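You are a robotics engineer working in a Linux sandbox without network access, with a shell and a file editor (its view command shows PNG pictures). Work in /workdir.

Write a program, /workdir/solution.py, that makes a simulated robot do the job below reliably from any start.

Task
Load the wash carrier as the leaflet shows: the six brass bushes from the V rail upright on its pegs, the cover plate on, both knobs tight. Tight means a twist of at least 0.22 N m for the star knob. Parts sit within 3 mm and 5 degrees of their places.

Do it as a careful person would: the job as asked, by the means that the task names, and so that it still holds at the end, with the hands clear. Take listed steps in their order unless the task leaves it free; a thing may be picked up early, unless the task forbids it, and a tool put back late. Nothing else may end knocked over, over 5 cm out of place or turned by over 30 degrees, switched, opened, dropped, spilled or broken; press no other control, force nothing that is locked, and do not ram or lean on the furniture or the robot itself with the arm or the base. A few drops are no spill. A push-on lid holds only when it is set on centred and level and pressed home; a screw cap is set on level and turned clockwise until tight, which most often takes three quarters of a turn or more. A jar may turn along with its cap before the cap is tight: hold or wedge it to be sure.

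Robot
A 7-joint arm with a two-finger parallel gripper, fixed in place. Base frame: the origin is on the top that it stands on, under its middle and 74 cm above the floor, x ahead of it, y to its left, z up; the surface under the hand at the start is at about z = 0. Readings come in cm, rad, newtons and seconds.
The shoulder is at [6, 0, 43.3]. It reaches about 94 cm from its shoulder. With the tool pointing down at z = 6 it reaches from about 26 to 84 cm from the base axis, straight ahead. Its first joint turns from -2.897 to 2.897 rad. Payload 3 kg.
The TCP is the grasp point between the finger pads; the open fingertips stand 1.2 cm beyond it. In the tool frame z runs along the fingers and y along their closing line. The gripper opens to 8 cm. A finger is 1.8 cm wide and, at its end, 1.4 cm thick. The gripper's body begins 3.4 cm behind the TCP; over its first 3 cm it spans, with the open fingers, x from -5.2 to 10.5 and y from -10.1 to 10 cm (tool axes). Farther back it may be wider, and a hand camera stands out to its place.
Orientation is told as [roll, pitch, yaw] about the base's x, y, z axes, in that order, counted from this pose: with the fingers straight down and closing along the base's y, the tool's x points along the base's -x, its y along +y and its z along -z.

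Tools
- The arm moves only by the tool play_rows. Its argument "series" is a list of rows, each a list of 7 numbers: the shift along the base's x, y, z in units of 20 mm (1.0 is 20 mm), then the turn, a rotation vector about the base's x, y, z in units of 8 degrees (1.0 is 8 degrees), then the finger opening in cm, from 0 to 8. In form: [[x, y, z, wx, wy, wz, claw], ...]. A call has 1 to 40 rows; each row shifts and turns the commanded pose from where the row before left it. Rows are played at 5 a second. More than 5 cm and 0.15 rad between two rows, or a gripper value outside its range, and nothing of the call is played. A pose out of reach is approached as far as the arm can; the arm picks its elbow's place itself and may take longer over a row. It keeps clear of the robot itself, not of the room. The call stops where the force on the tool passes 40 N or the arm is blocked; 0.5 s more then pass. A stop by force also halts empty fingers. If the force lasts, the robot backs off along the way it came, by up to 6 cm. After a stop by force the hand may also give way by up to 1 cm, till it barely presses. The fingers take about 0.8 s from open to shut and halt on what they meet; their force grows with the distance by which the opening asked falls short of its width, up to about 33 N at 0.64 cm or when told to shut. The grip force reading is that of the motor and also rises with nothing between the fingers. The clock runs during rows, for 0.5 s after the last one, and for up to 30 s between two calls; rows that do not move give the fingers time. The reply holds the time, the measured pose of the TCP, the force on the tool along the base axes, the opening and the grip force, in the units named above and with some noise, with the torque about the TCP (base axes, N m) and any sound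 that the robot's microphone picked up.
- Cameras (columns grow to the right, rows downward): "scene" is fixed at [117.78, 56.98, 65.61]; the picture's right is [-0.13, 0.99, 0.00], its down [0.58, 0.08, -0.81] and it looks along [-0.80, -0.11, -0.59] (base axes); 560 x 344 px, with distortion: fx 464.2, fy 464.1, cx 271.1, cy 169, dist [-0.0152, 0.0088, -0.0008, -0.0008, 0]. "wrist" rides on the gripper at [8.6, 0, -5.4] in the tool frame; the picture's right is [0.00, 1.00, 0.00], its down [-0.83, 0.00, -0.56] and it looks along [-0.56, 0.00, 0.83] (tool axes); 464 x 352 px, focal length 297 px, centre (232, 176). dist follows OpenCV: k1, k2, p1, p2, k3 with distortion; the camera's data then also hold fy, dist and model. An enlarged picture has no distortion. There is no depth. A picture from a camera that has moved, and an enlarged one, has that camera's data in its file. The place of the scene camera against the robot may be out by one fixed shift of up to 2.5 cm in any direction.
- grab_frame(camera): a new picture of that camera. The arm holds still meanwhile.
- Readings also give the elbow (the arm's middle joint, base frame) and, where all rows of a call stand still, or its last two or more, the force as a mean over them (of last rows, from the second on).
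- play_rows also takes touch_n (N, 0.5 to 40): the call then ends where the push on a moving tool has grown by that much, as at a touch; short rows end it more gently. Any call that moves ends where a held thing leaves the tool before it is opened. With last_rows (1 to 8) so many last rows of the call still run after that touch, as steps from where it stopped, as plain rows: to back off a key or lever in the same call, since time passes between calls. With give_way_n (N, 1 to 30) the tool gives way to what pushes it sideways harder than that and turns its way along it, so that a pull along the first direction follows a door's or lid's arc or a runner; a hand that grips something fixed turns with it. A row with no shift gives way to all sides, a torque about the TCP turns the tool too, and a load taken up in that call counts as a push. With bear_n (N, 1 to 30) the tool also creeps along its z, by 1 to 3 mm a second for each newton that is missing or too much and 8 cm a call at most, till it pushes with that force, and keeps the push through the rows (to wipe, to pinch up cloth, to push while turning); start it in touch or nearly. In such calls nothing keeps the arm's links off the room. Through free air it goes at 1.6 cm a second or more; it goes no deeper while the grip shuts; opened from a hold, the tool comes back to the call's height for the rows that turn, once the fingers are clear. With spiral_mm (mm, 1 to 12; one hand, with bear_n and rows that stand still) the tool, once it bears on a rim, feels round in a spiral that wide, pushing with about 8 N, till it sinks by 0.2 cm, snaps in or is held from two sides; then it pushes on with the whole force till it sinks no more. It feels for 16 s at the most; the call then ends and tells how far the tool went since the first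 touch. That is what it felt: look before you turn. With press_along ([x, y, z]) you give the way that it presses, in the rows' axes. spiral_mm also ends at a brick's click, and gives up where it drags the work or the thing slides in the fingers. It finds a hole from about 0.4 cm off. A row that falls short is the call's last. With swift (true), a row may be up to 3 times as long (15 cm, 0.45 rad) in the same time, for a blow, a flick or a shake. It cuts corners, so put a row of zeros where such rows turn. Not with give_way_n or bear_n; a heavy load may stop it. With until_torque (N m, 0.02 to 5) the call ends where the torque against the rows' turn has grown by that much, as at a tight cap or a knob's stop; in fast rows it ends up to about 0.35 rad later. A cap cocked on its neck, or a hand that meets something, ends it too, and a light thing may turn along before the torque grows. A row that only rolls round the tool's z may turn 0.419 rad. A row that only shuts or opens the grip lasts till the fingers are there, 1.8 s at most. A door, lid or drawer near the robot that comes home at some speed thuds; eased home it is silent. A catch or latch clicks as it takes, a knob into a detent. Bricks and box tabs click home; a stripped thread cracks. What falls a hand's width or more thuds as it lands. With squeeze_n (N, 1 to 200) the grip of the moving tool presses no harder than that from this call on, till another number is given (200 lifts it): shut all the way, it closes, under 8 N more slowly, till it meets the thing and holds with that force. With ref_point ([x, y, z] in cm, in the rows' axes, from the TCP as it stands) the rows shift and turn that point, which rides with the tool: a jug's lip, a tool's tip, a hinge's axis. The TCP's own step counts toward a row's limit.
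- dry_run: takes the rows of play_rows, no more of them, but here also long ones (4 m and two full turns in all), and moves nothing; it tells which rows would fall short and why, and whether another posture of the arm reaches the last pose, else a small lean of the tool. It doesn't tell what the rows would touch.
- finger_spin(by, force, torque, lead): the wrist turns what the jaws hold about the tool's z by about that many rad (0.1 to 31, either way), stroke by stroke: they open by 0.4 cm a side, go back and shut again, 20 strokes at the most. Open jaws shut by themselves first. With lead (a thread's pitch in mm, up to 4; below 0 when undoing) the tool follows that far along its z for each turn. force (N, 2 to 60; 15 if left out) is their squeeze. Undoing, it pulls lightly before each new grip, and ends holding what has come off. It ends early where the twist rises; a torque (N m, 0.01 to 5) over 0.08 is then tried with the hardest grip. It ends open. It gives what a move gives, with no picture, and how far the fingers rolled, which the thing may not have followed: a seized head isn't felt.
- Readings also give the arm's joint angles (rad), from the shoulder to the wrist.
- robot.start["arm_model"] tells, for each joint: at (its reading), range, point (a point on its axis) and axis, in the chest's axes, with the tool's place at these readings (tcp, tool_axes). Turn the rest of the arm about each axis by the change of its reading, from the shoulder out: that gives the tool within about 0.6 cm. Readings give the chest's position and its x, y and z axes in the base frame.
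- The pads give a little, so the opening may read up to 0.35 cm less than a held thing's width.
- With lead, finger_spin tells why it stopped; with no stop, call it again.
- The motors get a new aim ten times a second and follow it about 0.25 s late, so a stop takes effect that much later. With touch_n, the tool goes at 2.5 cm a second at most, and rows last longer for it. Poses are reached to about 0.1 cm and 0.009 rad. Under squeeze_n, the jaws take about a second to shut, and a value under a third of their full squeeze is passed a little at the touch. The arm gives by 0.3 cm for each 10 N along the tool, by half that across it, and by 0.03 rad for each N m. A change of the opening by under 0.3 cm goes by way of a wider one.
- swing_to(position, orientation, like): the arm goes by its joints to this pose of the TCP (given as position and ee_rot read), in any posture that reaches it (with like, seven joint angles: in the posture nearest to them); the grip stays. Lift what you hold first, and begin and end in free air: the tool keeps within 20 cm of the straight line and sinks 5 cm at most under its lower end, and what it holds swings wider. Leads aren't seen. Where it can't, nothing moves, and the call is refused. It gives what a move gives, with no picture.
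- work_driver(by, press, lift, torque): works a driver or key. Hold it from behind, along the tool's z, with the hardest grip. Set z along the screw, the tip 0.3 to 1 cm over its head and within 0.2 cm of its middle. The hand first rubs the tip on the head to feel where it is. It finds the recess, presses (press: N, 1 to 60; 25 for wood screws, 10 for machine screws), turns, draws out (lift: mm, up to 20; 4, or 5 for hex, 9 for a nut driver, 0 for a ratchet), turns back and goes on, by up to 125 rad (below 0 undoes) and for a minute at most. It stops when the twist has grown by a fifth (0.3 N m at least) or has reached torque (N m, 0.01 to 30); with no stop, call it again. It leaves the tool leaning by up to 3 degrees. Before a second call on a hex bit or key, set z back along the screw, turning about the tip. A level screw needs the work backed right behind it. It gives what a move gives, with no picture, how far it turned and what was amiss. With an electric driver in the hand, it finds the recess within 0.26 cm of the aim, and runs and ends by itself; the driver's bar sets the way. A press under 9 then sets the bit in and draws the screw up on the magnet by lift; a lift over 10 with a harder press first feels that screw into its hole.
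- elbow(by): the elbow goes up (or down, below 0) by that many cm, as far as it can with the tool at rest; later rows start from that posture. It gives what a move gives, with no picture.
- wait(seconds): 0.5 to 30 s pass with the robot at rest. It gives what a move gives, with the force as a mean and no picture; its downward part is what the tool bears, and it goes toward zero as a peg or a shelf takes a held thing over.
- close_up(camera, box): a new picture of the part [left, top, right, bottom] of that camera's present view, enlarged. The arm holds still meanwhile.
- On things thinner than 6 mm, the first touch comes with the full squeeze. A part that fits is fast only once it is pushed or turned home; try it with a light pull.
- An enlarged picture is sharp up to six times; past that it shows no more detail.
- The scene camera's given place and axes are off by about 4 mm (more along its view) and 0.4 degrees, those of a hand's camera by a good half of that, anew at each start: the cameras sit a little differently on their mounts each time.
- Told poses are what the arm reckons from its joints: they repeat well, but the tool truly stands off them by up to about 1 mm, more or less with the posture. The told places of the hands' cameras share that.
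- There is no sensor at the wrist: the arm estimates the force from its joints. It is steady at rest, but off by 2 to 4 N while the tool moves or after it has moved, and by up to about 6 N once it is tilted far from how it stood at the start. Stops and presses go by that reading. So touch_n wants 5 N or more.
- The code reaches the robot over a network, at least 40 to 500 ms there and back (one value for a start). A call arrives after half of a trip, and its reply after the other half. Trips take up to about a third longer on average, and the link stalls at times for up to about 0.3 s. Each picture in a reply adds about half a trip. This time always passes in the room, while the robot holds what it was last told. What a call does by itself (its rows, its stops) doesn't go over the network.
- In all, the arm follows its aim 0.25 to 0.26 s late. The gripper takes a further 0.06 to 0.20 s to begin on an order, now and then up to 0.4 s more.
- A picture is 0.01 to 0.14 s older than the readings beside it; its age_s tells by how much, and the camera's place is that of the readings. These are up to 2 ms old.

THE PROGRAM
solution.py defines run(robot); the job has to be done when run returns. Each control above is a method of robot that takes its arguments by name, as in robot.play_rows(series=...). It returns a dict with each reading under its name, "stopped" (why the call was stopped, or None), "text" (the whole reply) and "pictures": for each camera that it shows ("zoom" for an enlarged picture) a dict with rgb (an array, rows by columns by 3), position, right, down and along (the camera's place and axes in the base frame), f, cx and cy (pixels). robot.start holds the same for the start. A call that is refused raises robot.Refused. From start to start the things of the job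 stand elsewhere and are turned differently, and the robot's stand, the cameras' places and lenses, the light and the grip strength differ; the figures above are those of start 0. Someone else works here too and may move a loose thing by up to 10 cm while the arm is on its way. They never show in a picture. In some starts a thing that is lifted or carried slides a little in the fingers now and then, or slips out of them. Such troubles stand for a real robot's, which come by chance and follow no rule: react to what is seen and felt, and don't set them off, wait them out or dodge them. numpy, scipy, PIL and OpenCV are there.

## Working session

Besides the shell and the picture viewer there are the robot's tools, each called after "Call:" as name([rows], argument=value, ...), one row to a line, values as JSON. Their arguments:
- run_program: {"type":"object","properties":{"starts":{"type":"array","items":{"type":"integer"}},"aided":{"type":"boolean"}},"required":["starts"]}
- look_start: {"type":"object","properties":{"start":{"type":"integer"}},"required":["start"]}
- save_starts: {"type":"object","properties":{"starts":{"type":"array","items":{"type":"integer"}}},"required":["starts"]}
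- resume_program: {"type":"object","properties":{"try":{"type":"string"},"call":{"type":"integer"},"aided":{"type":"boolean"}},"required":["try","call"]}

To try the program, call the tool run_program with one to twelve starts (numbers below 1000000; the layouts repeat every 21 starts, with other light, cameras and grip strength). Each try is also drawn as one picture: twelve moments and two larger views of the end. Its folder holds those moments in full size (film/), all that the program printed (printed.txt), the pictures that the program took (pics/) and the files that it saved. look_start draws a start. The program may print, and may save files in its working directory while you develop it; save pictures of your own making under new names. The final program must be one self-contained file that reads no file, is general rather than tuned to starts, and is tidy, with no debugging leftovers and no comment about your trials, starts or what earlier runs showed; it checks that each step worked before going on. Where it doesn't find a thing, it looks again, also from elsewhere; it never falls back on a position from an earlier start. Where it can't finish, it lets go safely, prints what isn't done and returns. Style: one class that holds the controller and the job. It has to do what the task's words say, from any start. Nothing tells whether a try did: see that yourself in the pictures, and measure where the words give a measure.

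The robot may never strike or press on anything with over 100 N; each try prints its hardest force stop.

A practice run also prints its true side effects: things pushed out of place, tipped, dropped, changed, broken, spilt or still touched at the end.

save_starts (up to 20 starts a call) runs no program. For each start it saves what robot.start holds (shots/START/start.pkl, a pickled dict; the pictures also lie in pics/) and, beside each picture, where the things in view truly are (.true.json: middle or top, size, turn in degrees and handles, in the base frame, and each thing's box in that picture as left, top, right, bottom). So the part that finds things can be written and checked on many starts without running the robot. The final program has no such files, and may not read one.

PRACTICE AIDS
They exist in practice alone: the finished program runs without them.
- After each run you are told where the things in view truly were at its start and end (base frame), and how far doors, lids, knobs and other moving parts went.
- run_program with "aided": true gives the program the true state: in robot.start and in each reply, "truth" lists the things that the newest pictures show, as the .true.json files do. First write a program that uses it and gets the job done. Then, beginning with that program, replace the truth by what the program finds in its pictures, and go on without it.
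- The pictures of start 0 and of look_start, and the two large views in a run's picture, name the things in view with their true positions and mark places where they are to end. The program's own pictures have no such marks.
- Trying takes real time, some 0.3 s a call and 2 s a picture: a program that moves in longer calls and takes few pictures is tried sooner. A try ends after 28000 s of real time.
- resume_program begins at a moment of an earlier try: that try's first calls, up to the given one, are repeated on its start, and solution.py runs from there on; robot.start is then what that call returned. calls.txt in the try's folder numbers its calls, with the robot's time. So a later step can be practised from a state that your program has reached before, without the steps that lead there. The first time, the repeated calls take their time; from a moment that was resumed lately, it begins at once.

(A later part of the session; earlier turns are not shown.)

```bash
cd /workdir && ls && wc -l src/* && cat src/00_head.py && cat src/10_arm.py
```

```text
build.sh
dev.sh
dev_main.py
fake.py
kin.py
lay.py
lg.py
log.txt
meas.py
mont.py
off.py
old
pics
resume.txt
runs
scn.py
shots
solution.py
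src
start0
tmp
  250 src/00_head.py
  358 src/10_arm.py
  297 src/20_vision.py
  251 src/30_find.py
  196 src/40_job.py
  104 src/41_cover.py
  128 src/42_knob.py
  117 src/dev_tail.py
 1701 total
"""Loads the wash carrier: six bushes upright on its pegs, the cover plate on, both star knobs tight.

Lengths are in cm and angles in rad. A pose is a 4 x 4 matrix in the robot's base frame.
"""
import copy
import functools
import itertools

import cv2
import numpy as np
from scipy import ndimage
from scipy.optimize import least_squares
from scipy.spatial.transform import Rotation

UP = np.array([0.0, 0.0, 1.0])
TOOL_DOWN = np.diag([-1.0, 1.0, -1.0])
DEG = np.pi / 180

BUSH_RADIUS, BUSH_BORE, BUSH_LENGTH, BUSH_PITCH, BUSH_CHAMFER = 2.72, 2.02, 6.7, 7.6, 0.13
RAIL_AXIS_HEIGHT, RAIL_HALF_LENGTH, WALL_DISTANCE = 5.95, 24.2, 42.0
CARRIER_HALF, CARRIER_TOP = (15.5, 8.0), 1.4
PEGS = np.array([[x, y] for y in (4.3, -4.3) for x in (-8.6, 0.0, 8.6)])
PEG_TOP, PEG_RADIUS = 3.6, 2.0
STUDS = np.array([[-13.9, 0.0], [13.9, 0.0]])
STUD_TOP, STUD_RADIUS, THREAD_PITCH = 10.3, 0.4, 0.125
COVER_HALF, COVER_THICKNESS, COVER_HOLE = (15.54, 7.335), 0.74, 1.46
COVER_SEAT = CARRIER_TOP + BUSH_LENGTH
KNOB_SEAT = COVER_SEAT + COVER_THICKNESS
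HANDLE_HALF, HANDLE_MIDDLE, HANDLE_TOP = (4.8, 0.8), 3.7, 4.4
KNOB_RADIUS, KNOB_HOLE, KNOB_HEIGHT, KNOB_PROFILE = 1.9, 0.41, 2.2, (1.9, 1.68, 1.42, 1.68)
LEAFLET_HALF_WIDTH, LEAFLET_LENGTH, LEAFLET_LEAN = 21.0, 30.6, 30 * DEG

TOUCH, TWIST, LONGEST_STRETCH = 13.0, 0.35, 71.2
WIDTH = {'bush': 5.35, 'cover': 1.6, 'knob': 3.5}
OPENING = {'bush': 7.5, 'cover': 4.5, 'knob': 5.6}
GRIP_HEIGHT = {'bush': BUSH_LENGTH - 1.3, 'cover': HANDLE_MIDDLE, 'knob': 2.1}
BODY = {'bush': (BUSH_RADIUS, -BUSH_LENGTH / 2, BUSH_LENGTH / 2), 'knob': (KNOB_RADIUS, 0.0, KNOB_HEIGHT)}

MAT_COLOUR = np.array([83.0, 110.0, 92.0], np.float32)
CELL = 0.5
CHART = np.stack(np.meshgrid(np.arange(-50, 125, CELL), np.arange(-115, 115, CELL), 0.0, indexing='ij'), -1)[:, :, 0]


def turn(axis, angle):
    """The rotation matrix for an angle about an axis."""
    return Rotation.from_rotvec(unit(axis) * angle).as_matrix()


def unit(vector):
    vector = np.asarray(vector, float)
    return vector / np.linalg.norm(vector, axis=-1, keepdims=True)


def pose(position=(0, 0, 0), rotation=np.eye(3)):
    result = np.eye(4)
    result[:3, :3], result[:3, 3] = rotation, position
    return result


def flat(x, y, yaw, z=0.0):
    """The pose of something that stands level."""
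    return pose((x, y, z), turn(UP, yaw))


def tool_pose(position, heading, lean=0.0, roll=0.0):
    """A tool pose: fingers leaning toward `heading`, the camera behind them, rolled about that direction."""
    return pose(position, turn(UP, heading) @ turn((1, 0, 0), roll) @ turn((0, 1, 0), -lean) @ TOOL_DOWN)


def level(frame, z=0.0):
    """The level pose at a frame's place and heading."""
    return flat(*frame[:2, 3], yaw_of(frame), z)


def lying(x, y, yaw, z):
    """The pose of a bush whose axis, its z, lies level along a heading."""
    return flat(x, y, yaw, z) @ pose(rotation=np.array([[0.0, 0, 1], [1, 0, 0], [0, 1, 0]]))


def shifted(frame, by):
    return pose(frame[:3, 3] + by, frame[:3, :3])


def place(frame, points):
    """Points given in a frame, in the axes that the frame is given in."""
    return np.asarray(points, float) @ frame[:3, :3].T + frame[:3, 3]


def inverse(frame):
    return pose(-frame[:3, :3].T @ frame[:3, 3], frame[:3, :3].T)


def yaw_of(frame):
    return np.arctan2(frame[1, 0], frame[0, 0])


def wrap(angle, period=2 * np.pi):
    return (angle + period / 2) % period - period / 2


def tilt_of(frame):
    return np.arccos(np.clip(frame[2, 2], -1, 1))


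def between(start, end, share):
    """The pose at a share of the straight way between two poses."""
    way = Rotation.from_matrix(end[:3, :3] @ start[:3, :3].T).as_rotvec()
    return pose(start[:3, 3] + share * (end[:3, 3] - start[:3, 3]),
                Rotation.from_rotvec(way * share).as_matrix() @ start[:3, :3])


def apart(start, end):
    """The distance and the angle between two poses."""
    return (np.linalg.norm(end[:3, 3] - start[:3, 3]),
            Rotation.from_matrix(end[:3, :3] @ start[:3, :3].T).magnitude())


def shell(low, high, step=0.7):
    """Points on the surface of a box."""
    axes = [np.linspace(a, b, max(2, int(np.ceil((b - a) / step)) + 1)) for a, b in zip(low, high)]
    grid = np.stack(np.meshgrid(*axes, indexing='ij'), -1).reshape(-1, 3)
    return grid[(np.isclose(grid, low) | np.isclose(grid, high)).any(1)]


def ring(radius, z=0.0, count=24, centre=(0, 0)):
    angles = np.arange(count) * 2 * np.pi / count
    return np.c_[centre[0] + radius * np.cos(angles), centre[1] + radius * np.sin(angles), np.full(count, z)]


def block(frame, low, high):
    """A box as a solid: its pose, its half sizes and the radius that rounds its outline."""
    low, high = np.array(low, float), np.array(high, float)
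    return frame @ pose((low + high) / 2), (high - low) / 2, 0.0


def post(frame, centre, radius, bottom, top):
    """A cylinder along a frame's z as a solid."""
    return frame @ pose((*centre, (bottom + top) / 2)), np.array([0, 0, (top - bottom) / 2]), radius


def corners_of(solid):
    """Points whose convex hull holds a solid."""
    frame, half, radius = solid
    return place(frame, (shell(-half, half, 999)[:, None] + ring(radius * 1.08, 0, 8)).reshape(-1, 3))


def distance_to(solids, points):
    """The distance of each point from the nearest solid; below zero inside one."""
    nearest = np.full(points.shape[:-1], 99.0, np.float32)
    points = points.astype(np.float32)
    for frame, half, radius in solids:
        frame = frame.astype(np.float32)
        beyond = np.abs((points - frame[:3, 3]) @ frame[:3, :3]) - half.astype(np.float32)
        x, y, z = beyond[..., 0], beyond[..., 1], beyond[..., 2]
        side = np.hypot(np.maximum(x, 0), np.maximum(y, 0)) + np.minimum(np.maximum(x, y), 0) - np.float32(radius)
        nearest = np.minimum(nearest, np.hypot(np.maximum(side, 0), np.maximum(z, 0))
                             + np.minimum(np.maximum(side, z), 0))
    return nearest


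def circle_edge(radius, z, centre=(0, 0), count=32, hole=False):
    """Edge points round a circle; each row holds a point, the edge's direction and the way out of the material."""
    outward = ring(1.0, 0.0, count)
    return np.c_[ring(radius, z, count, centre), np.cross(UP, outward), -outward if hole else outward]


def polygon_edge(corners, z, step, trim):
    """Edge points along a polygon whose corners run anticlockwise."""
    corners = np.c_[corners, np.full(len(corners), z)]
    rows = []
    for a, b in zip(corners, np.roll(corners, -1, 0)):
        along = unit(b - a)
        points = np.linspace(a + trim * along, b - trim * along, max(2, int(np.linalg.norm(b - a) / step)))
        rows.append(np.c_[points, np.tile(np.r_[along, np.cross(along, UP)], (len(points), 1))])
    return np.vstack(rows)


def rectangle(half):
    return np.array([[-1, -1], [1, -1], [1, 1], [-1, 1]]) * half


def nudge(values):
    """The small motion for a shift and a rotation vector."""
    return pose(values[:3], Rotation.from_rotvec(values[3:6]).as_matrix())


def spread(frame, *steps):
    """Poses about a frame: all combinations of the shifts along and the turns about its axes."""
    steps = steps + ((0.0,),) * (6 - len(steps))
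    values = np.stack(np.meshgrid(*steps, indexing='ij'), -1).reshape(-1, 6)
    motions = np.tile(np.eye(4), (len(values), 1, 1))
    motions[:, :3, :3], motions[:, :3, 3] = Rotation.from_rotvec(values[:, 3:]).as_matrix(), values[:, :3]
    return frame @ motions


def span(reach, step):
    """Evenly spaced values from -reach to reach."""
    return np.linspace(-reach, reach, 2 * int(round(reach / step)) + 1)


def ramp(values, low, high):
    return np.clip((values - low) / (high - low), 0, 1)


def whiteness(rgb):
    return np.minimum(rgb[..., 0], rgb[..., 2])


def blueness(rgb):
    return rgb[..., 2] - rgb[..., 0]


def redness(rgb):
    return rgb[..., 0]


def goldness(rgb):
    return 1.5 * rgb[..., 0] - rgb[..., 2]


def shine(rgb):
    return 2 * rgb[..., 0] - rgb[..., 2]


def darkness(rgb):
    return -3 * rgb[..., 1]


def greenness(rgb):
    return (rgb[..., 1] - (rgb[..., 0] + rgb[..., 2]) / 2) / (rgb[..., 1] + 10)


def colour_classes(rgb):
    """For each kind of surface, how much each pixel looks like it, from 0 to 1."""
    rgb = cv2.GaussianBlur(rgb, (0, 0), 0.8)
    red, green, blue = np.moveaxis(rgb, 2, 0)
    tint, greenish = (red - blue) / (np.maximum(red, blue) + 10), ramp(greenness(rgb), 0.07, 0.13)
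    neutral = ramp(np.abs(tint), 0.24, 0.16)
    return {'mat': greenish * ramp(np.abs(tint + 0.09), 0.25, 0.17) * ramp(green, 45, 65),
            'white': (1 - greenish) * neutral * ramp(whiteness(rgb), 105, 130),
            'dark': (1 - greenish) * neutral * ramp(green, 135, 115),
            'blue': ramp(-tint, 0.28, 0.4) * ramp(blue, 60, 90),
            'brass': ramp(tint, 0.06, 0.16) * ramp(red, 85, 115) * ramp(red - green, -25, -10)}


SURFACE = {'cover': shell((*np.negative(COVER_HALF), 0), (*COVER_HALF, COVER_THICKNESS), 1.5),
           **{name: np.vstack([ring(radius, z, 12) for z in np.linspace(bottom, top, 4)])
              for name, (radius, bottom, top) in BODY.items()}}


class CarrierLoader:
    """The controller and the job."""

    def __init__(self, robot):
        self.robot = robot
        self.load_arm_model(robot.start)
        self.opening = 8.0
        self.holding, self.held, self.load = None, None, np.zeros((0, 3))
        self.note(robot.start)
        self.gain, self.mount, self.calibrated = np.ones(3, np.float32), np.eye(4), False
        self.view = self.as_view(robot.start['pictures']['wrist'])
        self.camera_on_tool = inverse(self.tool) @ self.view['told']
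        self.rail = self.carrier = self.cover = self.leaflet = None
        self.bushes, self.knobs, self.clutter, self.false_knobs = [], [], None, []
        self.mat, self.good_places = np.zeros(CHART.shape[:2], bool), {'bush': [], 'knob': []}
        self.filled, self.cover_on, self.knobs_on, self.tight, self.tips = [], False, [], [], {}

    # ------------------------------------------------------------------ the arm's model

    def load_arm_model(self, start):
        model = start['arm_model']
        chest = pose(start['chest position'], np.array(start['chest axes']).T)
        self.model_angles = np.array(model['at'])
        self.low, self.high = np.array(model['range']).T
        self.joint_points = place(chest, model['point'])
        self.joint_axes = unit(np.array(model['axis']) @ chest[:3, :3].T)
        self.model_tool = chest @ pose(model['tcp'], Rotation.from_matrix(np.array(model['tool_axes']).T).as_matrix())
        self.shoulder = self.joint_points[0]
        self.wrist_on_tool = place(inverse(self.model_tool), self.joint_points[4])
        camera = pose((9.4, 0, -6.8), turn((0, 1, 0), -34 * DEG))
        self.hand_body = np.vstack([
            shell((-1.9, -10.1, -5.0), (1.9, 10.1, -3.4)), shell((-2.8, -10.2, -11.5), (2.8, 10.2, -6.5), 1.5),
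            shell((-5.3, -2.2, -8.3), (-2.9, 2.2, -4.4)), place(camera, shell((-1.3,) * 3, (1.3,) * 3)),
            np.linspace((3, 0, -9), (8, 0, -7), 6), shell((-4.3, -9.3, -15.5), (4.3, 0, -11.5), 2.0),
            ring(4.6, -11.4, 16)])

    def chain(self, postures):
        """For each posture: the tool's pose, a point on each joint's axis, and the axes."""
        count = len(postures)
        rotation, offset = np.tile(np.eye(3), (count, 1, 1)), np.zeros((count, 3))
        points, axes = np.empty((count, 7, 3)), np.empty((count, 7, 3))
        for joint, (point, axis) in enumerate(zip(self.joint_points, self.joint_axes)):
            points[:, joint], axes[:, joint] = rotation @ point + offset, rotation @ axis
            angle = (postures[:, joint] - self.model_angles[joint])[:, None, None]
            cross = np.cross(np.eye(3), axis)
            rotation = rotation @ (np.eye(3) + np.sin(angle) * cross + (1 - np.cos(angle)) * (cross @ cross))
            offset = points[:, joint] - rotation @ point
        moved = np.tile(np.eye(4), (count, 1, 1))
        moved[:, :3, :3], moved[:, :3, 3] = rotation, offset
        return moved @ self.model_tool, points, axes

    def solve(self, targets, seeds, rounds=40, relax=True):
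        """Postures for the target poses, each found from its seed, and which of them get there."""
        postures = np.array(seeds, float)
        middle, half = (self.high + self.low) / 2, (self.high - self.low) / 2
        for step in range(rounds + 1):
            tools, points, axes = self.chain(postures)
            error = np.c_[(targets[:, :3, 3] - tools[:, :3, 3]) / 30,
                          Rotation.from_matrix(targets[:, :3, :3] @ tools[:, :3, :3].transpose(0, 2, 1)).as_rotvec()]
            if step == rounds:
                return postures, np.abs(error).max(1) < 1e-3
            rates = np.concatenate([np.cross(axes, tools[:, None, :3, 3] - points) / 30, axes], 2)
            spread = rates @ np.linalg.inv(rates.transpose(0, 2, 1) @ rates + 2e-3 * np.eye(6))
            change = (spread @ error[..., None])[..., 0]
            if relax and step < rounds - 8:
                wish = -np.sign(postures - middle) * np.maximum(np.abs(postures - middle) - (half - 0.45), 0)
                wish[:, 2] -= 0.15 * postures[:, 2]
                change += wish - (spread @ (rates.transpose(0, 2, 1) @ wish[..., None]))[..., 0]
            change *= np.minimum(1, 0.4 / (np.abs(change).max(1, keepdims=True) + 1e-9))
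            postures = np.clip(postures + change, self.low + 0.03, self.high - 0.03)

    def seeds(self, target):
        """Some postures from which to look for a way to reach a pose."""
        offset = target[:3, 3] - self.shoulder
        bearing = np.arctan2(offset[1], offset[0])
        twist = wrap(bearing - np.arctan2(-target[0, 1], target[1, 1]) + 0.8) - 0.8
        reach = np.clip((np.hypot(*offset[:2]) - 30) / 50, 0, 1)
        plain = np.array([bearing, 0.2 + reach, 0, 2.6 - 1.6 * reach, 0, 0.6, twist])
        found = [self.joints, plain]
        for side in (-1, 1):
            for roll in (1.3, 2.4):
                seed = plain + side * np.array([-0.3, 0, 0.3, 0, roll, 0, 0])
                seed[6] = wrap(twist - side * roll + 0.8) - 0.8
                found.append(seed)
        return np.clip(found, self.low + 0.2, self.high - 0.2)

    # ------------------------------------------------------------------ clearances

    def solids(self, without=()):
        """All that the hand has to keep clear of, but for the things named.

        The 'bush' and the 'knob' are those that are next in turn: the first of their lists.
        """
        base = pose()
< truncated lines 377-387 >
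...   found += self.clutter or []
        if self.rail is not None and 'rail' not in without:
            found += [block(self.rail, (-RAIL_HALF_LENGTH, -4, 0), (RAIL_HALF_LENGTH, 4, 1.0)),
                      block(self.rail, (-RAIL_HALF_LENGTH, -2.35, 0), (RAIL_HALF_LENGTH, 2.35, 4.2))]
            found += [block(self.rail, (end - 0.3, -2, 0), (end + 0.3, 2, 4.55)) for end in (-23.9, 23.9)]
        if self.leaflet is not None:
            board = self.leaflet @ pose(rotation=turn((1, 0, 0), -LEAFLET_LEAN))
            found.append(block(board, (-LEAFLET_HALF_WIDTH, 0, 0), (LEAFLET_HALF_WIDTH, 4, LEAFLET_LENGTH)))
            found.append(block(self.leaflet, (-LEAFLET_HALF_WIDTH, 9, 0), (LEAFLET_HALF_WIDTH, 19.5, 15)))
        if self.carrier is not None and 'carrier' not in without:
            found.append(block(self.carrier, (*np.negative(CARRIER_HALF), 0), (*CARRIER_HALF, CARRIER_TOP)))
            if 'pegs' not in without:
                found += [post(self.carrier, peg, PEG_RADIUS, 0, PEG_TOP) for peg in PEGS]
        if self.carrier is not None and 'loaded' not in without:
            found += [post(self.carrier, PEGS[peg], BUSH_RADIUS, CARRIER_TOP, COVER_SEAT) for peg in self.filled]
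        if self.carrier is not None and 'studs' not in without:
            found += [post(self.carrier, stud, STUD_RADIUS + 0.2, CARRIER_TOP, STUD_TOP) for stud in STUDS]
            found += [post(self.carrier, STUDS[stud], KNOB_RADIUS, COVER_SEAT, STUD_TOP + 1) for stud in self.knobs_on]
        if self.cover is not None and self.holding != 'cover':
            if 'plate' not in without:
                found.append(block(self.cover, (*np.negative(COVER_HALF), 0), (*COVER_HALF, COVER_THICKNESS)))
            if 'handle' not in without:
                found.append(block(self.cover, (*np.negative(HANDLE_HALF), 0), (*HANDLE_HALF, HANDLE_TOP)))
        found += [post(bush, (0, 0), BUSH_RADIUS, -BUSH_LENGTH / 2, BUSH_LENGTH / 2)
                  for bush in self.bushes['bush' in without:]]
        found += [post(knob, (0, 0), KNOB_RADIUS, 0, KNOB_HEIGHT) for knob in self.knobs['knob' in without:]]
        return found

    @staticmethod
    def fingers(opening):
        half = opening / 2
        one = np.vstack([shell((-0.95, half, -0.6), (0.95, half + 1.45, 1.2), 0.5),
                         shell((-1.0, half + 0.8, -1.6), (1.0, half + 2.0, -0.6)),
                         shell((-1.05, half + 1.2, -3.4), (1.05, half + 2.6, -1.9))])
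        return np.vstack([one, one * (1, -1, 1)])

    def room(self, tools, points, solids):
        """For each tool pose, the least distance between points that ride with the tool and the solids."""
        tools = np.asarray(tools)
        reach = np.linalg.norm(points, axis=1).max() + 4
        near = [solid for solid in solids if distance_to([solid], tools[:, :3, 3]).min() < reach]
        return np.concatenate([
            distance_to(near, points @ part[:, :3, :3].transpose(0, 2, 1) + part[:, None, :3, 3]).min(1)
            for part in np.array_split(tools, len(tools) // 50 + 1)])

    def arm_room(self, postures, solids):
        """For each posture, the least distance between the arm's links and the solids or the upper arm."""
        tools, points, axes = self.chain(postures)
        elbow, wrist, tcp, along = points[:, 3], points[:, 4], tools[:, :3, 3], tools[:, :3, 2]
        balls = np.stack([elbow, (elbow + wrist) / 2, wrist, wrist + 5 * axes[:, 5], wrist - 5 * axes[:, 5],
                          tcp - 15 * along, tcp - 20 * along, tcp - 25 * along], 1)
        radii = np.array([8, 6.5, 6, 5, 5, 4.6, 4.8, 4.8])
        outer = (distance_to(solids, balls) - radii).min(1)
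        upper = self.shoulder + np.linspace(0, 0.7, 5)[:, None, None] * (points[:, 2] - self.shoulder)
        inner = np.linalg.norm(balls[None, :, 2:] - upper[:, :, None], axis=3) - radii[2:] - 6.5
        return np.minimum(outer, inner.min((0, 2)))

    def stretch(self, tools):
        """For each tool pose, how far from the shoulder the wrist has to be."""
        along = tools[..., :3, 2]
        way = self.shoulder - tools[..., :3, 3] - self.wrist_on_tool[2] * along
        aside = np.linalg.norm(np.cross(way, along), axis=-1) - np.hypot(*self.wrist_on_tool[:2])
        return np.hypot(aside, (way * along).sum(-1))

    def strain(self, postures):
        """A cost for postures near the joints' ends or full stretch, with the elbow aside or the wrist turned over."""
        margin = np.minimum(postures - self.low, self.high - postures)
        return (12 * (np.maximum(0.35 - margin, 0) ** 2).sum(1) + 0.4 * postures[:, 2] ** 2
                + 3 * np.maximum(0.9 - postures[:, 3], 0) + 5 * np.maximum(0.25 - postures[:, 5], 0)
                + 1.5 * np.maximum(np.abs(postures[:, 4]) - 1.6, 0))

    # ------------------------------------------------------------------ planning

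    def plans(self, options, opening, without=(), load=None, least=0.15, keep=60):
        """The options that the arm can carry out, the best first.

        An option is a dict with its 'cost' and its 'poses': the first is where the arm swings to, the others follow
        in straight lines. Each plan gains 'posture' (at the first pose) and 'room'.
        """
        if not options:
            return []
        solids, all_solids = self.solids(without), self.solids({'bush', 'knob'}.intersection(without))
        ways = np.array([[between(a, b, share) for a, b in zip(option['poses'], option['poses'][1:])
                          for share in (0.0, 0.45, 0.75)] + [option['poses'][-1]] for option in options])
        count, length = ways.shape[:2]
        tips = self.fingers(opening) if load is None else np.vstack([self.fingers(opening), load])
        tip_room = self.room(ways.reshape(-1, 4, 4), tips, solids).reshape(count, length).min(1)
        body_room = self.room(ways[:, -1], self.hand_body, all_solids)
        good = np.flatnonzero(np.minimum(tip_room, body_room) > least)
        if len(good):
            body_room[good] = self.room(ways[good].reshape(-1, 4, 4), self.hand_body,
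                                        all_solids).reshape(-1, length).min(1)
        room = np.minimum(tip_room, body_room)
        costs = (np.array([option['cost'] for option in options]) + 4 * np.maximum(0.8 - tip_room, 0)
                 + 3 * np.maximum(1.2 - body_room, 0))
        order = [index for index in np.argsort(costs) if room[index] > least]
        found = []
        for first in range(0, len(order), keep):
            batch = order[first:first + keep]
            seeds = np.array([self.seeds(ways[index, -1]) for index in batch])
            owner = np.repeat(batch, seeds.shape[1])
            postures, reached = self.solve(ways[owner, -1], seeds.reshape(-1, 7))
            owner, postures = owner[reached], postures[reached]
            strain = np.zeros(len(owner))
            for step in range(length - 1, -1, -1):
                if not len(owner):
                    break
                postures, reached = self.solve(ways[owner, step], postures, 10, relax=False)
                clear = self.arm_room(postures, all_solids)
                strain = np.maximum(strain, self.strain(postures) + 0.7 * np.maximum(4 - clear, 0))
                reached &= clear > 1.0
                owner, postures, strain = owner[reached], postures[reached], strain[reached]
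            total = costs[owner] + strain + 0.25 * np.linalg.norm(postures - self.joints, axis=1)
            for index in set(owner):
                best = np.flatnonzero(owner == index)[total[owner == index].argmin()]
                found.append({**options[index], 'posture': postures[best], 'room': room[index], 'cost': total[best]})
            if found and first + keep < len(order):
                if min(plan['cost'] for plan in found) < costs[order[first + keep]] + 1:
                    break
        return sorted(found, key=lambda plan: plan['cost'])

    def swing_is_clear(self, start, end, solids, points, tight_ends):
        """Whether the arm can go from one posture to another by its joints.

        The ends that are marked as tight may lie nearer to things than the rest of the way.
        """
        postures = np.linspace(start, end, int(np.abs(end - start).max() / 0.05) + 4)
        tools = self.chain(postures)[0]
        ends = tools[[0, -1], :3, 3]
        distances = np.linalg.norm(tools[:, None, :3, 3] - np.linspace(*ends, 30), axis=2)
        if distances.min(1).max() > 17 or tools[:, 2, 3].min() < ends[:, 2].min() - 4:
            return False
        for room, wanted in ((self.arm_room(postures, solids), 2.0), (self.room(tools, points, solids), 3.0)):
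            for index in np.array([0, -1])[list(tight_ends)]:
                wanted = np.minimum(wanted, room[index] - 0.3 + 0.08 * distances[:, index])
            if (room < wanted).any():
                return False
        return True

    def route(self, goal):
        """The postures by way of which the arm gets to a posture, or None."""
        solids = self.solids()
        points = np.vstack([self.hand_body[::3], self.fingers(self.opening)[::3], self.load])
        if self.swing_is_clear(self.joints, goal, solids, points, (True, True)):
            return [goal]
        ends = np.array([self.joints, goal])
        stops = []
        for posture, tool in zip([*ends, ends.mean(0)], self.chain(np.vstack([ends, ends.mean(0)]))[0]):
            outward = unit((tool[:3, 3] - self.shoulder) * (1, 1, 0))
            radius = np.hypot(*(tool[:3, 3] - self.shoulder)[:2])
            for rise in (0, 6, 13, 22):
                target = shifted(tool, UP * rise + outward * np.clip(50 - radius, -rise, rise))
                stop, reached = self.solve(target[None], posture[None], 20, relax=False)
                if reached[0] and self.arm_room(stop, solids)[0] > 2:
                    stops.append(stop[0])
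            bearing = np.arctan2(outward[1], outward[0])
            twist = np.clip(posture[4] + posture[6], self.low[6] + 0.2, self.high[6] - 0.2)
            stops += [np.array([bearing, -0.1, 0, 2.2, *wrist])
                      for wrist in ((0, 1.0, posture[6]), (0, 0.3, twist), posture[4:] * (1, 0.3, 1))]
        nodes = [self.joints, goal, *stops]
        queue, done = [(0.0, [0])], set()
        while queue:
            queue.sort(key=lambda item: item[0] + np.abs(nodes[item[1][-1]] - goal).max())
            cost, way = queue.pop(0)
            last = way[-1]
            if last in done or (last and not self.swing_is_clear(nodes[way[-2]], nodes[last], solids, points,
                                                                 (way[-2] == 0, last == 1))):
                continue
            if last == 1:
                return [nodes[index] for index in way[1:]]
            done.add(last)
            queue += [(cost + 0.6 + np.abs(nodes[last] - node).max(), way + [index])
                      for index, node in enumerate(nodes) if index not in done]
        return None

    # ------------------------------------------------------------------ moving

    def note(self, reply):
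        """Takes over the readings of a reply."""
        self.reply = reply
        self.tool = pose(reply['position'], Rotation.from_euler('xyz', reply['ee_rot']).as_matrix() @ TOOL_DOWN)
        self.joints = np.array(reply['joint angles'])
        self.gap = reply['finger_gap']
        self.force = np.array(reply['wrist_force'])
        self.stopped = reply['stopped']
        if self.holding and self.gap < 0.6 * WIDTH[self.holding]:
            lost, self.holding, self.held, self.load = self.holding, None, None, np.zeros((0, 3))
            raise RuntimeError(f'the {lost} slipped out of the fingers')

    def swing(self, goal):
        """Swings to a posture through free air, by rows where the robot won't swing; tells whether it got there."""
        for stop in self.route(goal) or []:
            way = self.chain(np.linspace(self.joints, stop, int(np.abs(stop - self.joints).max() / 0.4) + 3))[0]
            angles = Rotation.from_matrix(way[-1, :3, :3] @ TOOL_DOWN).as_euler('xyz')
            try:
                self.note(self.robot.swing_to(position=way[-1, :3, 3].tolist(), orientation=angles.tolist(),
                                              like=stop.tolist()))
            except self.robot.Refused:
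                if not self.in_reach(way[1:]):
                    return False
                self.move(*way[1:], speed=15.0)
            self.need(not self.stopped, f'a swing was stopped ({self.stopped})')
        distance, angle = apart(self.tool, self.chain(goal[None])[0][0])
        return distance < 1.0 and angle < 0.05

    def in_reach(self, poses):
        """Whether the robot agrees to go through the poses from where it stands."""
        return 'would fall short' not in self.robot.dry_run(series=self.rows(poses, 25.0, 1.5)[:40])['text']

    def rows(self, poses, speed=10.0, spin=0.55):
        """Rows that lead through poses in straight lines, at a speed in cm/s and a rate of turn in rad/s."""
        rows, last = [], self.tool
        for target in poses:
            distance, angle = apart(last, target)
            count = int(np.ceil(5 * max(distance / speed, angle / spin, 0.01)))
            shift = (target[:3, 3] - last[:3, 3]) / 2
            twist = Rotation.from_matrix(target[:3, :3] @ last[:3, :3].T).as_rotvec() / (8 * DEG)
            shares = np.r_[0.4, np.ones(count - 1), 0.6] if count > 1 else np.ones(1)
            rows += [[*(shift * share).tolist(), *(twist * share).tolist(), self.opening]
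                     for share in shares / shares.sum()]
            last = target
        return rows

    def play(self, rows, **options):
        """Plays rows; tells whether all of them ran."""
        for first in range(0, len(rows), 40):
            self.note(self.robot.play_rows(series=rows[first:first + 40], **options))
            if self.stopped:
                return False
        return True

    def move(self, *poses, speed=10.0, spin=0.55, **options):
        """Moves in straight lines; tells whether the tool got to the last pose."""
        ran = self.play(self.rows(poses, speed, spin), **options)
        distance, angle = apart(self.tool, poses[-1])
        return ran and distance < 0.5 and angle < 0.04

    def grip(self, opening, **options):
        self.opening = float(opening)
        self.play([[0.0] * 6 + [self.opening]], **options)

    def go(self, plans, tries=6):
        """Swings to the first plan's start from which the robot agrees to do the rest; gives that plan or None."""
        for plan in plans[:tries]:
            if self.swing(plan['posture']) and (len(plan['poses']) == 1 or self.in_reach(plan['poses'][1:])):
                return plan
        return None

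    @staticmethod
    def need(condition, setback):
        """Ends the present step with a setback unless the condition holds."""
        if not condition:
            raise RuntimeError(setback)
```

```bash
cd /workdir && cat src/20_vision.py
```

```text
    # ------------------------------------------------------------------ pictures

    def as_view(self, picture):
        axes = Rotation.from_matrix(np.c_[picture['right'], picture['down'], picture['along']]).as_matrix()
        view = {'rgb': picture['rgb'].astype(np.float32) * self.gain, 'told': pose(picture['position'], axes),
                'focal': picture['f'], 'centre': np.array([picture['cx'], picture['cy']]) - 0.5,
                'open': np.ones(picture['rgb'].shape[:2], np.float32)}
        half = self.gap / 2
        parts = [((-1.3, half - 0.2, -0.9), (1.3, half + 1.8, 1.5)), ((-1.4, half + 0.5, -1.6), (1.4, half + 2.3, -0.4)),
                 ((-1.4, half + 0.7, -3.6), (1.4, half + 3.0, -1.6))]
        view['open'] = self.uncovered(view, [block(self.tool @ pose(rotation=turn(UP, side)), *part)
                                             for part in parts for side in (0, np.pi)])
        return view

    def picture(self):
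        self.view = self.as_view(self.robot.grab_frame(camera='wrist')['pictures']['wrist'])
        return self.view

    def close_up(self, target, radius):
        """An enlarged picture of what lies within a radius of a point."""
        plain = {**self.view, 'told': self.tool @ self.camera_on_tool}
        size = np.array(plain['rgb'].shape[1::-1])
        depth = place(inverse(self.eye(plain)), target)[2]
        half = np.clip(plain['focal'] * radius / depth * size / size[1], size / 12, size / 2)
        middle = np.clip(self.project(plain, target), half, size - half)
        box = np.r_[middle - half, middle + half].round().astype(int).tolist()
        return self.as_view(self.robot.close_up(camera='wrist', box=box)['pictures']['zoom'])

    def balance(self, view):
        """Sets the colour gains by the table's green mat, for this picture and those to come."""
        red, green, blue = np.moveaxis(view['rgb'], 2, 0)
        mat = (greenness(view['rgb']) > 0.13) & (green > 1.07 * np.maximum(red, blue)) & (view['open'] > 0)
        if mat.mean() > 0.1:
            mat &= green > 0.85 * np.percentile(green[mat], 70)
            gain = MAT_COLOUR / np.median(view['rgb'][mat], 0)
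            view['rgb'], self.gain = view['rgb'] * gain, self.gain * gain
        return view

    def eye(self, view):
        """Where the camera truly was, as far as its mount has been calibrated."""
        return view['told'] @ self.mount

    def project(self, view, points, eye=None):
        local = place(inverse(self.eye(view) if eye is None else eye), points)
        return local[..., :2] / np.maximum(local[..., 2:], 0.05) * view['focal'] + view['centre']

    @staticmethod
    def sample(image, pixels):
        """An image's values at pixel positions; zero outside it."""
        maps = np.clip(pixels, -9, 9999).reshape(-1, 2).astype(np.float32)
        count = len(maps)
        maps = np.pad(maps, ((0, -count % 512 if count else 512), (0, 0))).reshape(-1, 512, 2)
        values = cv2.remap(image, maps, None, cv2.INTER_LINEAR)
        return values.reshape(-1, *image.shape[2:])[:count].reshape(*pixels.shape[:-1], *image.shape[2:])

    def uncovered(self, view, solids):
        """The mask of the pixels that neither the fingers nor the solids cover."""
        mask = view['open'].copy()
        for solid in solids:
            corners = corners_of(solid)
            ahead = place(inverse(self.eye(view)), corners)[:, 2] > 1.0
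            if ahead.sum() > 2:
                outline = cv2.convexHull(np.clip(self.project(view, corners[ahead]), -3e4, 3e4).round().astype(np.int32))
                cv2.fillConvexPoly(mask, outline, 0)
        return mask

    def in_sight(self, view, points, solids=()):
        """Which points the picture shows, with neither the fingers nor one of the solids in front of them."""
        seen = self.sample(view['open'], self.project(view, points)) > 0.99
        if len(solids) and seen.any():
            way = self.eye(view)[:3, 3] - points[seen]
            steps = np.minimum(np.r_[np.arange(0.7, 12, 0.7), np.arange(12, 40, 2.0)],
                               np.linalg.norm(way, axis=1)[:, None])
            seen[seen] = distance_to(solids, points[seen][:, None] + steps[..., None] * unit(way)[:, None]).min(1) > 0.25
        return seen

    def look_options(self, target, distance, headings, slants, cost):
        """Poses from which the wrist camera sees a point a little above its picture's middle.

        A slant is the angle between the line of sight and the vertical; each heading costs that much more than the
        one before it.
        """
        sight = self.camera_on_tool[:3, :3] @ unit((0, -0.12, 1))
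        own_slant = np.arctan2(-sight[0], sight[2])
        options = []
        for order, heading in enumerate(headings):
            for rank, slant in enumerate(slants):
                rotation = tool_pose((0, 0, 0), heading, slant - own_slant)[:3, :3]
                position = target - rotation @ (sight * distance + self.camera_on_tool[:3, 3])
                options.append({'cost': cost * order + 0.7 * rank, 'poses': [pose(position, rotation)]})
        return options

    def look_from(self, target, distance, headings=None, slants=(0.0, 15 * DEG, 30 * DEG), cost=0.0):
        """Takes the wrist camera to where it sees a point; gives the picture, or None if there is no such place."""
        headings = np.arange(8) * np.pi / 4 if headings is None else headings
        options = self.look_options(np.asarray(target, float), distance, headings, slants, cost)
        return self.picture() if self.go(self.plans(options, self.opening, load=self.load, least=2.0)) else None

    # ------------------------------------------------------------------ matching shapes

    def chart(self, views, height, wanted, unwanted=None, solids=()):
        """A map of the table at a height: 1 for one kind of surface, -1 for another (or any other), else 0."""
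        total = weight = 0
        for view in views:
            classes, seen = colour_classes(view['rgb']), self.uncovered(view, solids)
            against = 1 - classes[wanted] if unwanted is None else classes[unwanted]
            pixels = self.project(view, CHART + UP * height)
            total = total + self.sample((classes[wanted] - against) * seen, pixels)
            weight = weight + self.sample(seen, pixels)
        return total / np.maximum(weight, 1)

    @staticmethod
    def match(chart, half, radius, rim, allowed=True):
        """The pose at which a rounded rectangle stands out best from a rim around it, and how well, up to 1."""
        steps = span(np.ceil(np.hypot(*half) + radius + rim), CELL)
        cells = np.stack(np.meshgrid(steps, steps, 0.0, indexing='ij'), -1)[:, :, 0]
        best = None, -1.0
        for yaw in np.linspace(0, np.pi, int(3 * max(half)) + 1, endpoint=False):
            distance = distance_to([(flat(0, 0, yaw), np.array([*half, 9.0]), radius)], cells)
            inside, outside = distance < 0, (distance > CELL) & (distance < rim)
            scores = cv2.filter2D(chart, -1, (inside / inside.sum() - outside / outside.sum()) / 2) * allowed
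            cell = np.unravel_index(scores.argmax(), scores.shape)
            if scores[cell] > best[1]:
                best = flat(*CHART[cell][:2], yaw), scores[cell]
        return best

    def best_of(self, views, parts, frames, depth, cap=50.0, prices=0.0):
        """Of several poses, the one with the greatest step in shade across a thing's outline, and that step, up to 1.

        `parts` pairs outlines with the shades that fall across them; an outline gives the edge points, in the thing's
        axes, that a camera at some point sees. With no shade, any step in colour counts. The step is taken a depth
        inside and outside the outline. Each pose's price is taken off its score.
        """
        scores = -prices
        for outline, shade in parts:
            total = count = sought = 0
            for view in views:
                edge = outline(place(inverse(frames[len(frames) // 2]), self.eye(view)[:3, 3]))
                sides = (edge[:, None, :3] + depth * np.array([[-1], [1]]) * edge[:, None, 6:]).reshape(-1, 3)
                pixels = self.project(view, sides @ frames[:, :3, :3].transpose(0, 2, 1) + frames[:, None, :3, 3])
                image = cv2.GaussianBlur(view['rgb'], (0, 0), 1.0)
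                values = self.sample(image if shade is None else shade(image), pixels)
                steps = values[:, 0::2] - values[:, 1::2]
                seen = self.sample(view['open'], pixels) > 0.99
                seen = seen[:, 0::2] & seen[:, 1::2]
                steps = np.linalg.norm(steps, axis=2) if shade is None else steps
                total, count = total + (np.clip(steps / cap, -1, 1) * seen).sum(1), count + seen.sum(1)
                sought = max(sought, len(edge))
            scores = scores + total / np.maximum(count, max(0.25 * sought, 0.8 * count.max(), 8)) / len(parts)
        return frames[scores.argmax()], scores.max()

    def find_edges(self, view, edge, shade, reach):
        """Looks across an edge, given in the base frame, for where the shade falls most steeply.

        With no shade, any step in colour counts. Gives the pixels, the directions across, and the steps' heights.
        """
        pixels = self.project(view, edge[:, :3])
        along = unit(self.project(view, edge[:, :3] + 0.01 * edge[:, 3:6]) - pixels + 1e-12)
        across = along[:, ::-1] * (1, -1)
        across *= np.where((across * (self.project(view, edge[:, :3] + 0.01 * edge[:, 6:]) - pixels)).sum(1) < 0,
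                           -1, 1)[:, None]
        offsets = np.arange(-reach - 2, reach + 2.1, 0.5)
        spots = (pixels[:, None, None] + offsets[None, :, None, None] * across[:, None, None]
                 + np.array([-1.0, 0, 1])[None, None, :, None] * along[:, None, None])
        colours = self.sample(view['rgb'], spots).mean(2)
        if shade is None:
            fall = np.linalg.norm(ndimage.gaussian_filter1d(colours, 1.5, 1, 1), axis=2)
        else:
            fall = -ndimage.gaussian_filter1d(shade(colours), 1.5, 1, 1)
        rows = np.arange(len(fall))
        peak = (fall * np.exp(-0.35 * (offsets / reach) ** 2))[:, 3:-3].argmax(1) + 3
        for _ in range(2):
            peak = np.clip(peak + np.sign(fall[rows, peak + 1] - fall[rows, peak - 1]).astype(int)
                           * (np.maximum(fall[rows, peak + 1], fall[rows, peak - 1]) > fall[rows, peak]),
                           2, len(offsets) - 3)
        before, top, after = (fall[rows, peak + step] for step in (-1, 0, 1))
        fine = np.clip((after - before) / np.maximum(4 * top - 2 * before - 2 * after, 1e-6), -0.5, 0.5)
        usable = self.sample(view['open'], spots[:, [0, -1], 1]).min(1) > 0.99
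        return (pixels + (offsets[peak] + 0.5 * fine)[:, None] * across, across,
                np.where(usable & (top >= np.maximum(before, after)), 6 * top, 0.0))

    def fit(self, views, parts, frame, doubt, reaches, solids=(), mount_doubt=(0,) * 6):
        """Moves a thing's outline onto the edges in the pictures.

        `doubt` tells by how much the thing may be off along and about its axes; `reaches` are the search widths in cm,
        round by round. With a `mount_doubt` the camera's mount is fitted too. Gives the pose and the share of the
        outline that lies on edges.
        """
        doubt = np.r_[doubt, mount_doubt].astype(float)
        free, values = doubt > 0, np.zeros(12)
        share = 0.0
        for reach in reaches:
            found, sought = [], 0
            for view, (outline, shade) in itertools.product(views, parts):
                now, seen = frame @ nudge(values), {**view, 'told': view['told'] @ nudge(values[6:])}
                local = outline(place(inverse(now), self.eye(seen)[:3, 3]))
                local = local[self.in_sight(seen, place(now, local[:, :3]), solids)]
                if len(local) < 3:
                    continue
                edge = np.c_[place(now, local[:, :3]), local[:, 3:6] @ now[:3, :3].T, local[:, 6:] @ now[:3, :3].T]
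                scale = view['focal'] / np.median(place(inverse(self.eye(seen)), edge[:, :3])[:, 2])
                pixels, across, height = self.find_edges(seen, edge, shade, max(2.0, round(reach * scale)))
                good = height > 10
                sought += len(local)
                found.append((view, local[good, :3], pixels[good], across[good], max(0.5, 0.025 * scale)))
            if sum(len(item[1]) for item in found) < 10:
                return frame, 0.0

            def misses(guess):
                values[free] = guess * doubt[free]
                now, mount = frame @ nudge(values), nudge(values[6:]) @ self.mount
                return np.concatenate([
                    ((self.project(view, place(now, points), view['told'] @ mount) - pixels) * across).sum(1) / slack
                    for view, points, pixels, across, slack in found] + [guess])

            result = least_squares(misses, values[free] / doubt[free], loss='cauchy', f_scale=max(1.0, 4 * reach),
                                   max_nfev=12)
            share = (np.abs(misses(result.x)[:-free.sum()]) < 2).sum() / sought
        if share > 0.7:
            self.mount = nudge(values[6:]) @ self.mount
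        return frame @ nudge(values), share

    # ------------------------------------------------------------------ outlines, as seen from a point

    @staticmethod
    def turned_away(edge, eye):
        """The part of a top edge below which the wall faces away from the camera."""
        return edge[((eye - edge[:, :3]) * edge[:, 6:]).sum(1) < 0.3]

    def carrier_outline(self, eye):
        return self.turned_away(polygon_edge(rectangle(CARRIER_HALF), CARRIER_TOP, 0.5, 0.6), eye)

    def cover_outline(self, eye):
        edges = [polygon_edge(rectangle(COVER_HALF), COVER_THICKNESS, 0.5, 0.6)]
        edges += [circle_edge(COVER_HOLE, COVER_THICKNESS, peg, 24, hole=True) for peg in PEGS]
        return self.turned_away(np.vstack(edges), eye)

    @staticmethod
    def leaflet_outline(_eye):
        edge = polygon_edge(rectangle((LEAFLET_HALF_WIDTH, LEAFLET_LENGTH / 2)) + (0, LEAFLET_LENGTH / 2), 0, 1.5, 1)
        return (edge[edge[:, 1] < 20].reshape(-1, 3) @ turn((1, 0, 0), np.pi / 2 - LEAFLET_LEAN).T).reshape(-1, 9)

    @staticmethod
    def rim_outline(eye):
        """The outer and the inner edge of a bush's end face, the one toward its z."""
        edges = []
        for radius, side in ((BUSH_RADIUS, 1), (BUSH_BORE, -1)):
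            edge = circle_edge(radius, BUSH_LENGTH / 2 - BUSH_CHAMFER, count=48, hole=side < 0)
            chamfer_hidden = ((eye - edge[:, :3]) * (edge[:, 6:] + UP)).sum(1) < 0
            edge[chamfer_hidden, :3] += BUSH_CHAMFER * (UP - edge[chamfer_hidden, 6:])
            edges.append(edge)
        return np.vstack(edges)

    @staticmethod
    def bore_outline(eye):
        """The far end of a bush's bore, as far as it shows through the near end."""
        edge = circle_edge(BUSH_BORE, BUSH_CHAMFER - BUSH_LENGTH / 2, count=48)
        way = eye - edge[:, :3]
        at_rim = edge[:, :3] + way * (BUSH_LENGTH - 2 * BUSH_CHAMFER) / way[:, 2:]
        return edge[np.hypot(*at_rim[:, :2].T) < BUSH_BORE - 0.2]

    @staticmethod
    def flank_outline(eye, half_length=BUSH_LENGTH / 2):
        """The silhouette of a bush."""
        bearing = np.arctan2(eye[1], eye[0])
        opening = np.arccos(min(BUSH_RADIUS / np.hypot(*eye[:2]), 1.0))
        edges = []
        for angle in (bearing - opening, bearing + opening):
            outward = np.array([np.cos(angle), np.sin(angle), 0])
            points = outward * BUSH_RADIUS + UP * span(half_length - 0.4, 0.35)[:, None]
            edges.append(np.c_[points, np.tile(np.r_[UP, outward], (len(points), 1))])
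        for end in (-1, 1):
            edge = circle_edge(BUSH_RADIUS, end * (half_length - BUSH_CHAMFER), count=36)
            wall_shows = ((eye - edge[:, :3]) * edge[:, 6:]).sum(1) > 0
            face_shows = end * eye[2] > half_length
            if not face_shows:
                edge[:, 6:] = UP * end
            edges.append(edge[wall_shows != face_shows])
        return np.vstack(edges)

    def stud_outline(self, eye):
        """The silhouette of a stud's end; its tip is at the origin."""
        sides = np.outer((-1, 1), unit(np.cross(UP, eye)))
        flanks = [np.r_[side * STUD_RADIUS - UP * depth, UP, side] for side in sides for depth in np.arange(0.3, 1.1, 0.1)]
        return np.vstack([flanks, self.turned_away(circle_edge(STUD_RADIUS, -0.13), eye)])

    @staticmethod
    def hole_outline(_eye):
        """The mouth of a knob's hole."""
        return circle_edge(KNOB_HOLE, KNOB_HEIGHT, count=24)

    @staticmethod
    def star_outline(_eye):
        """The edge of a knob's top face; its points lie on its x."""
        corners = ring(1.0, 0.0, 24)[:, :2] * np.tile(KNOB_PROFILE, 6)[:, None]
        return polygon_edge(corners, KNOB_HEIGHT, 9, 0.14)
```

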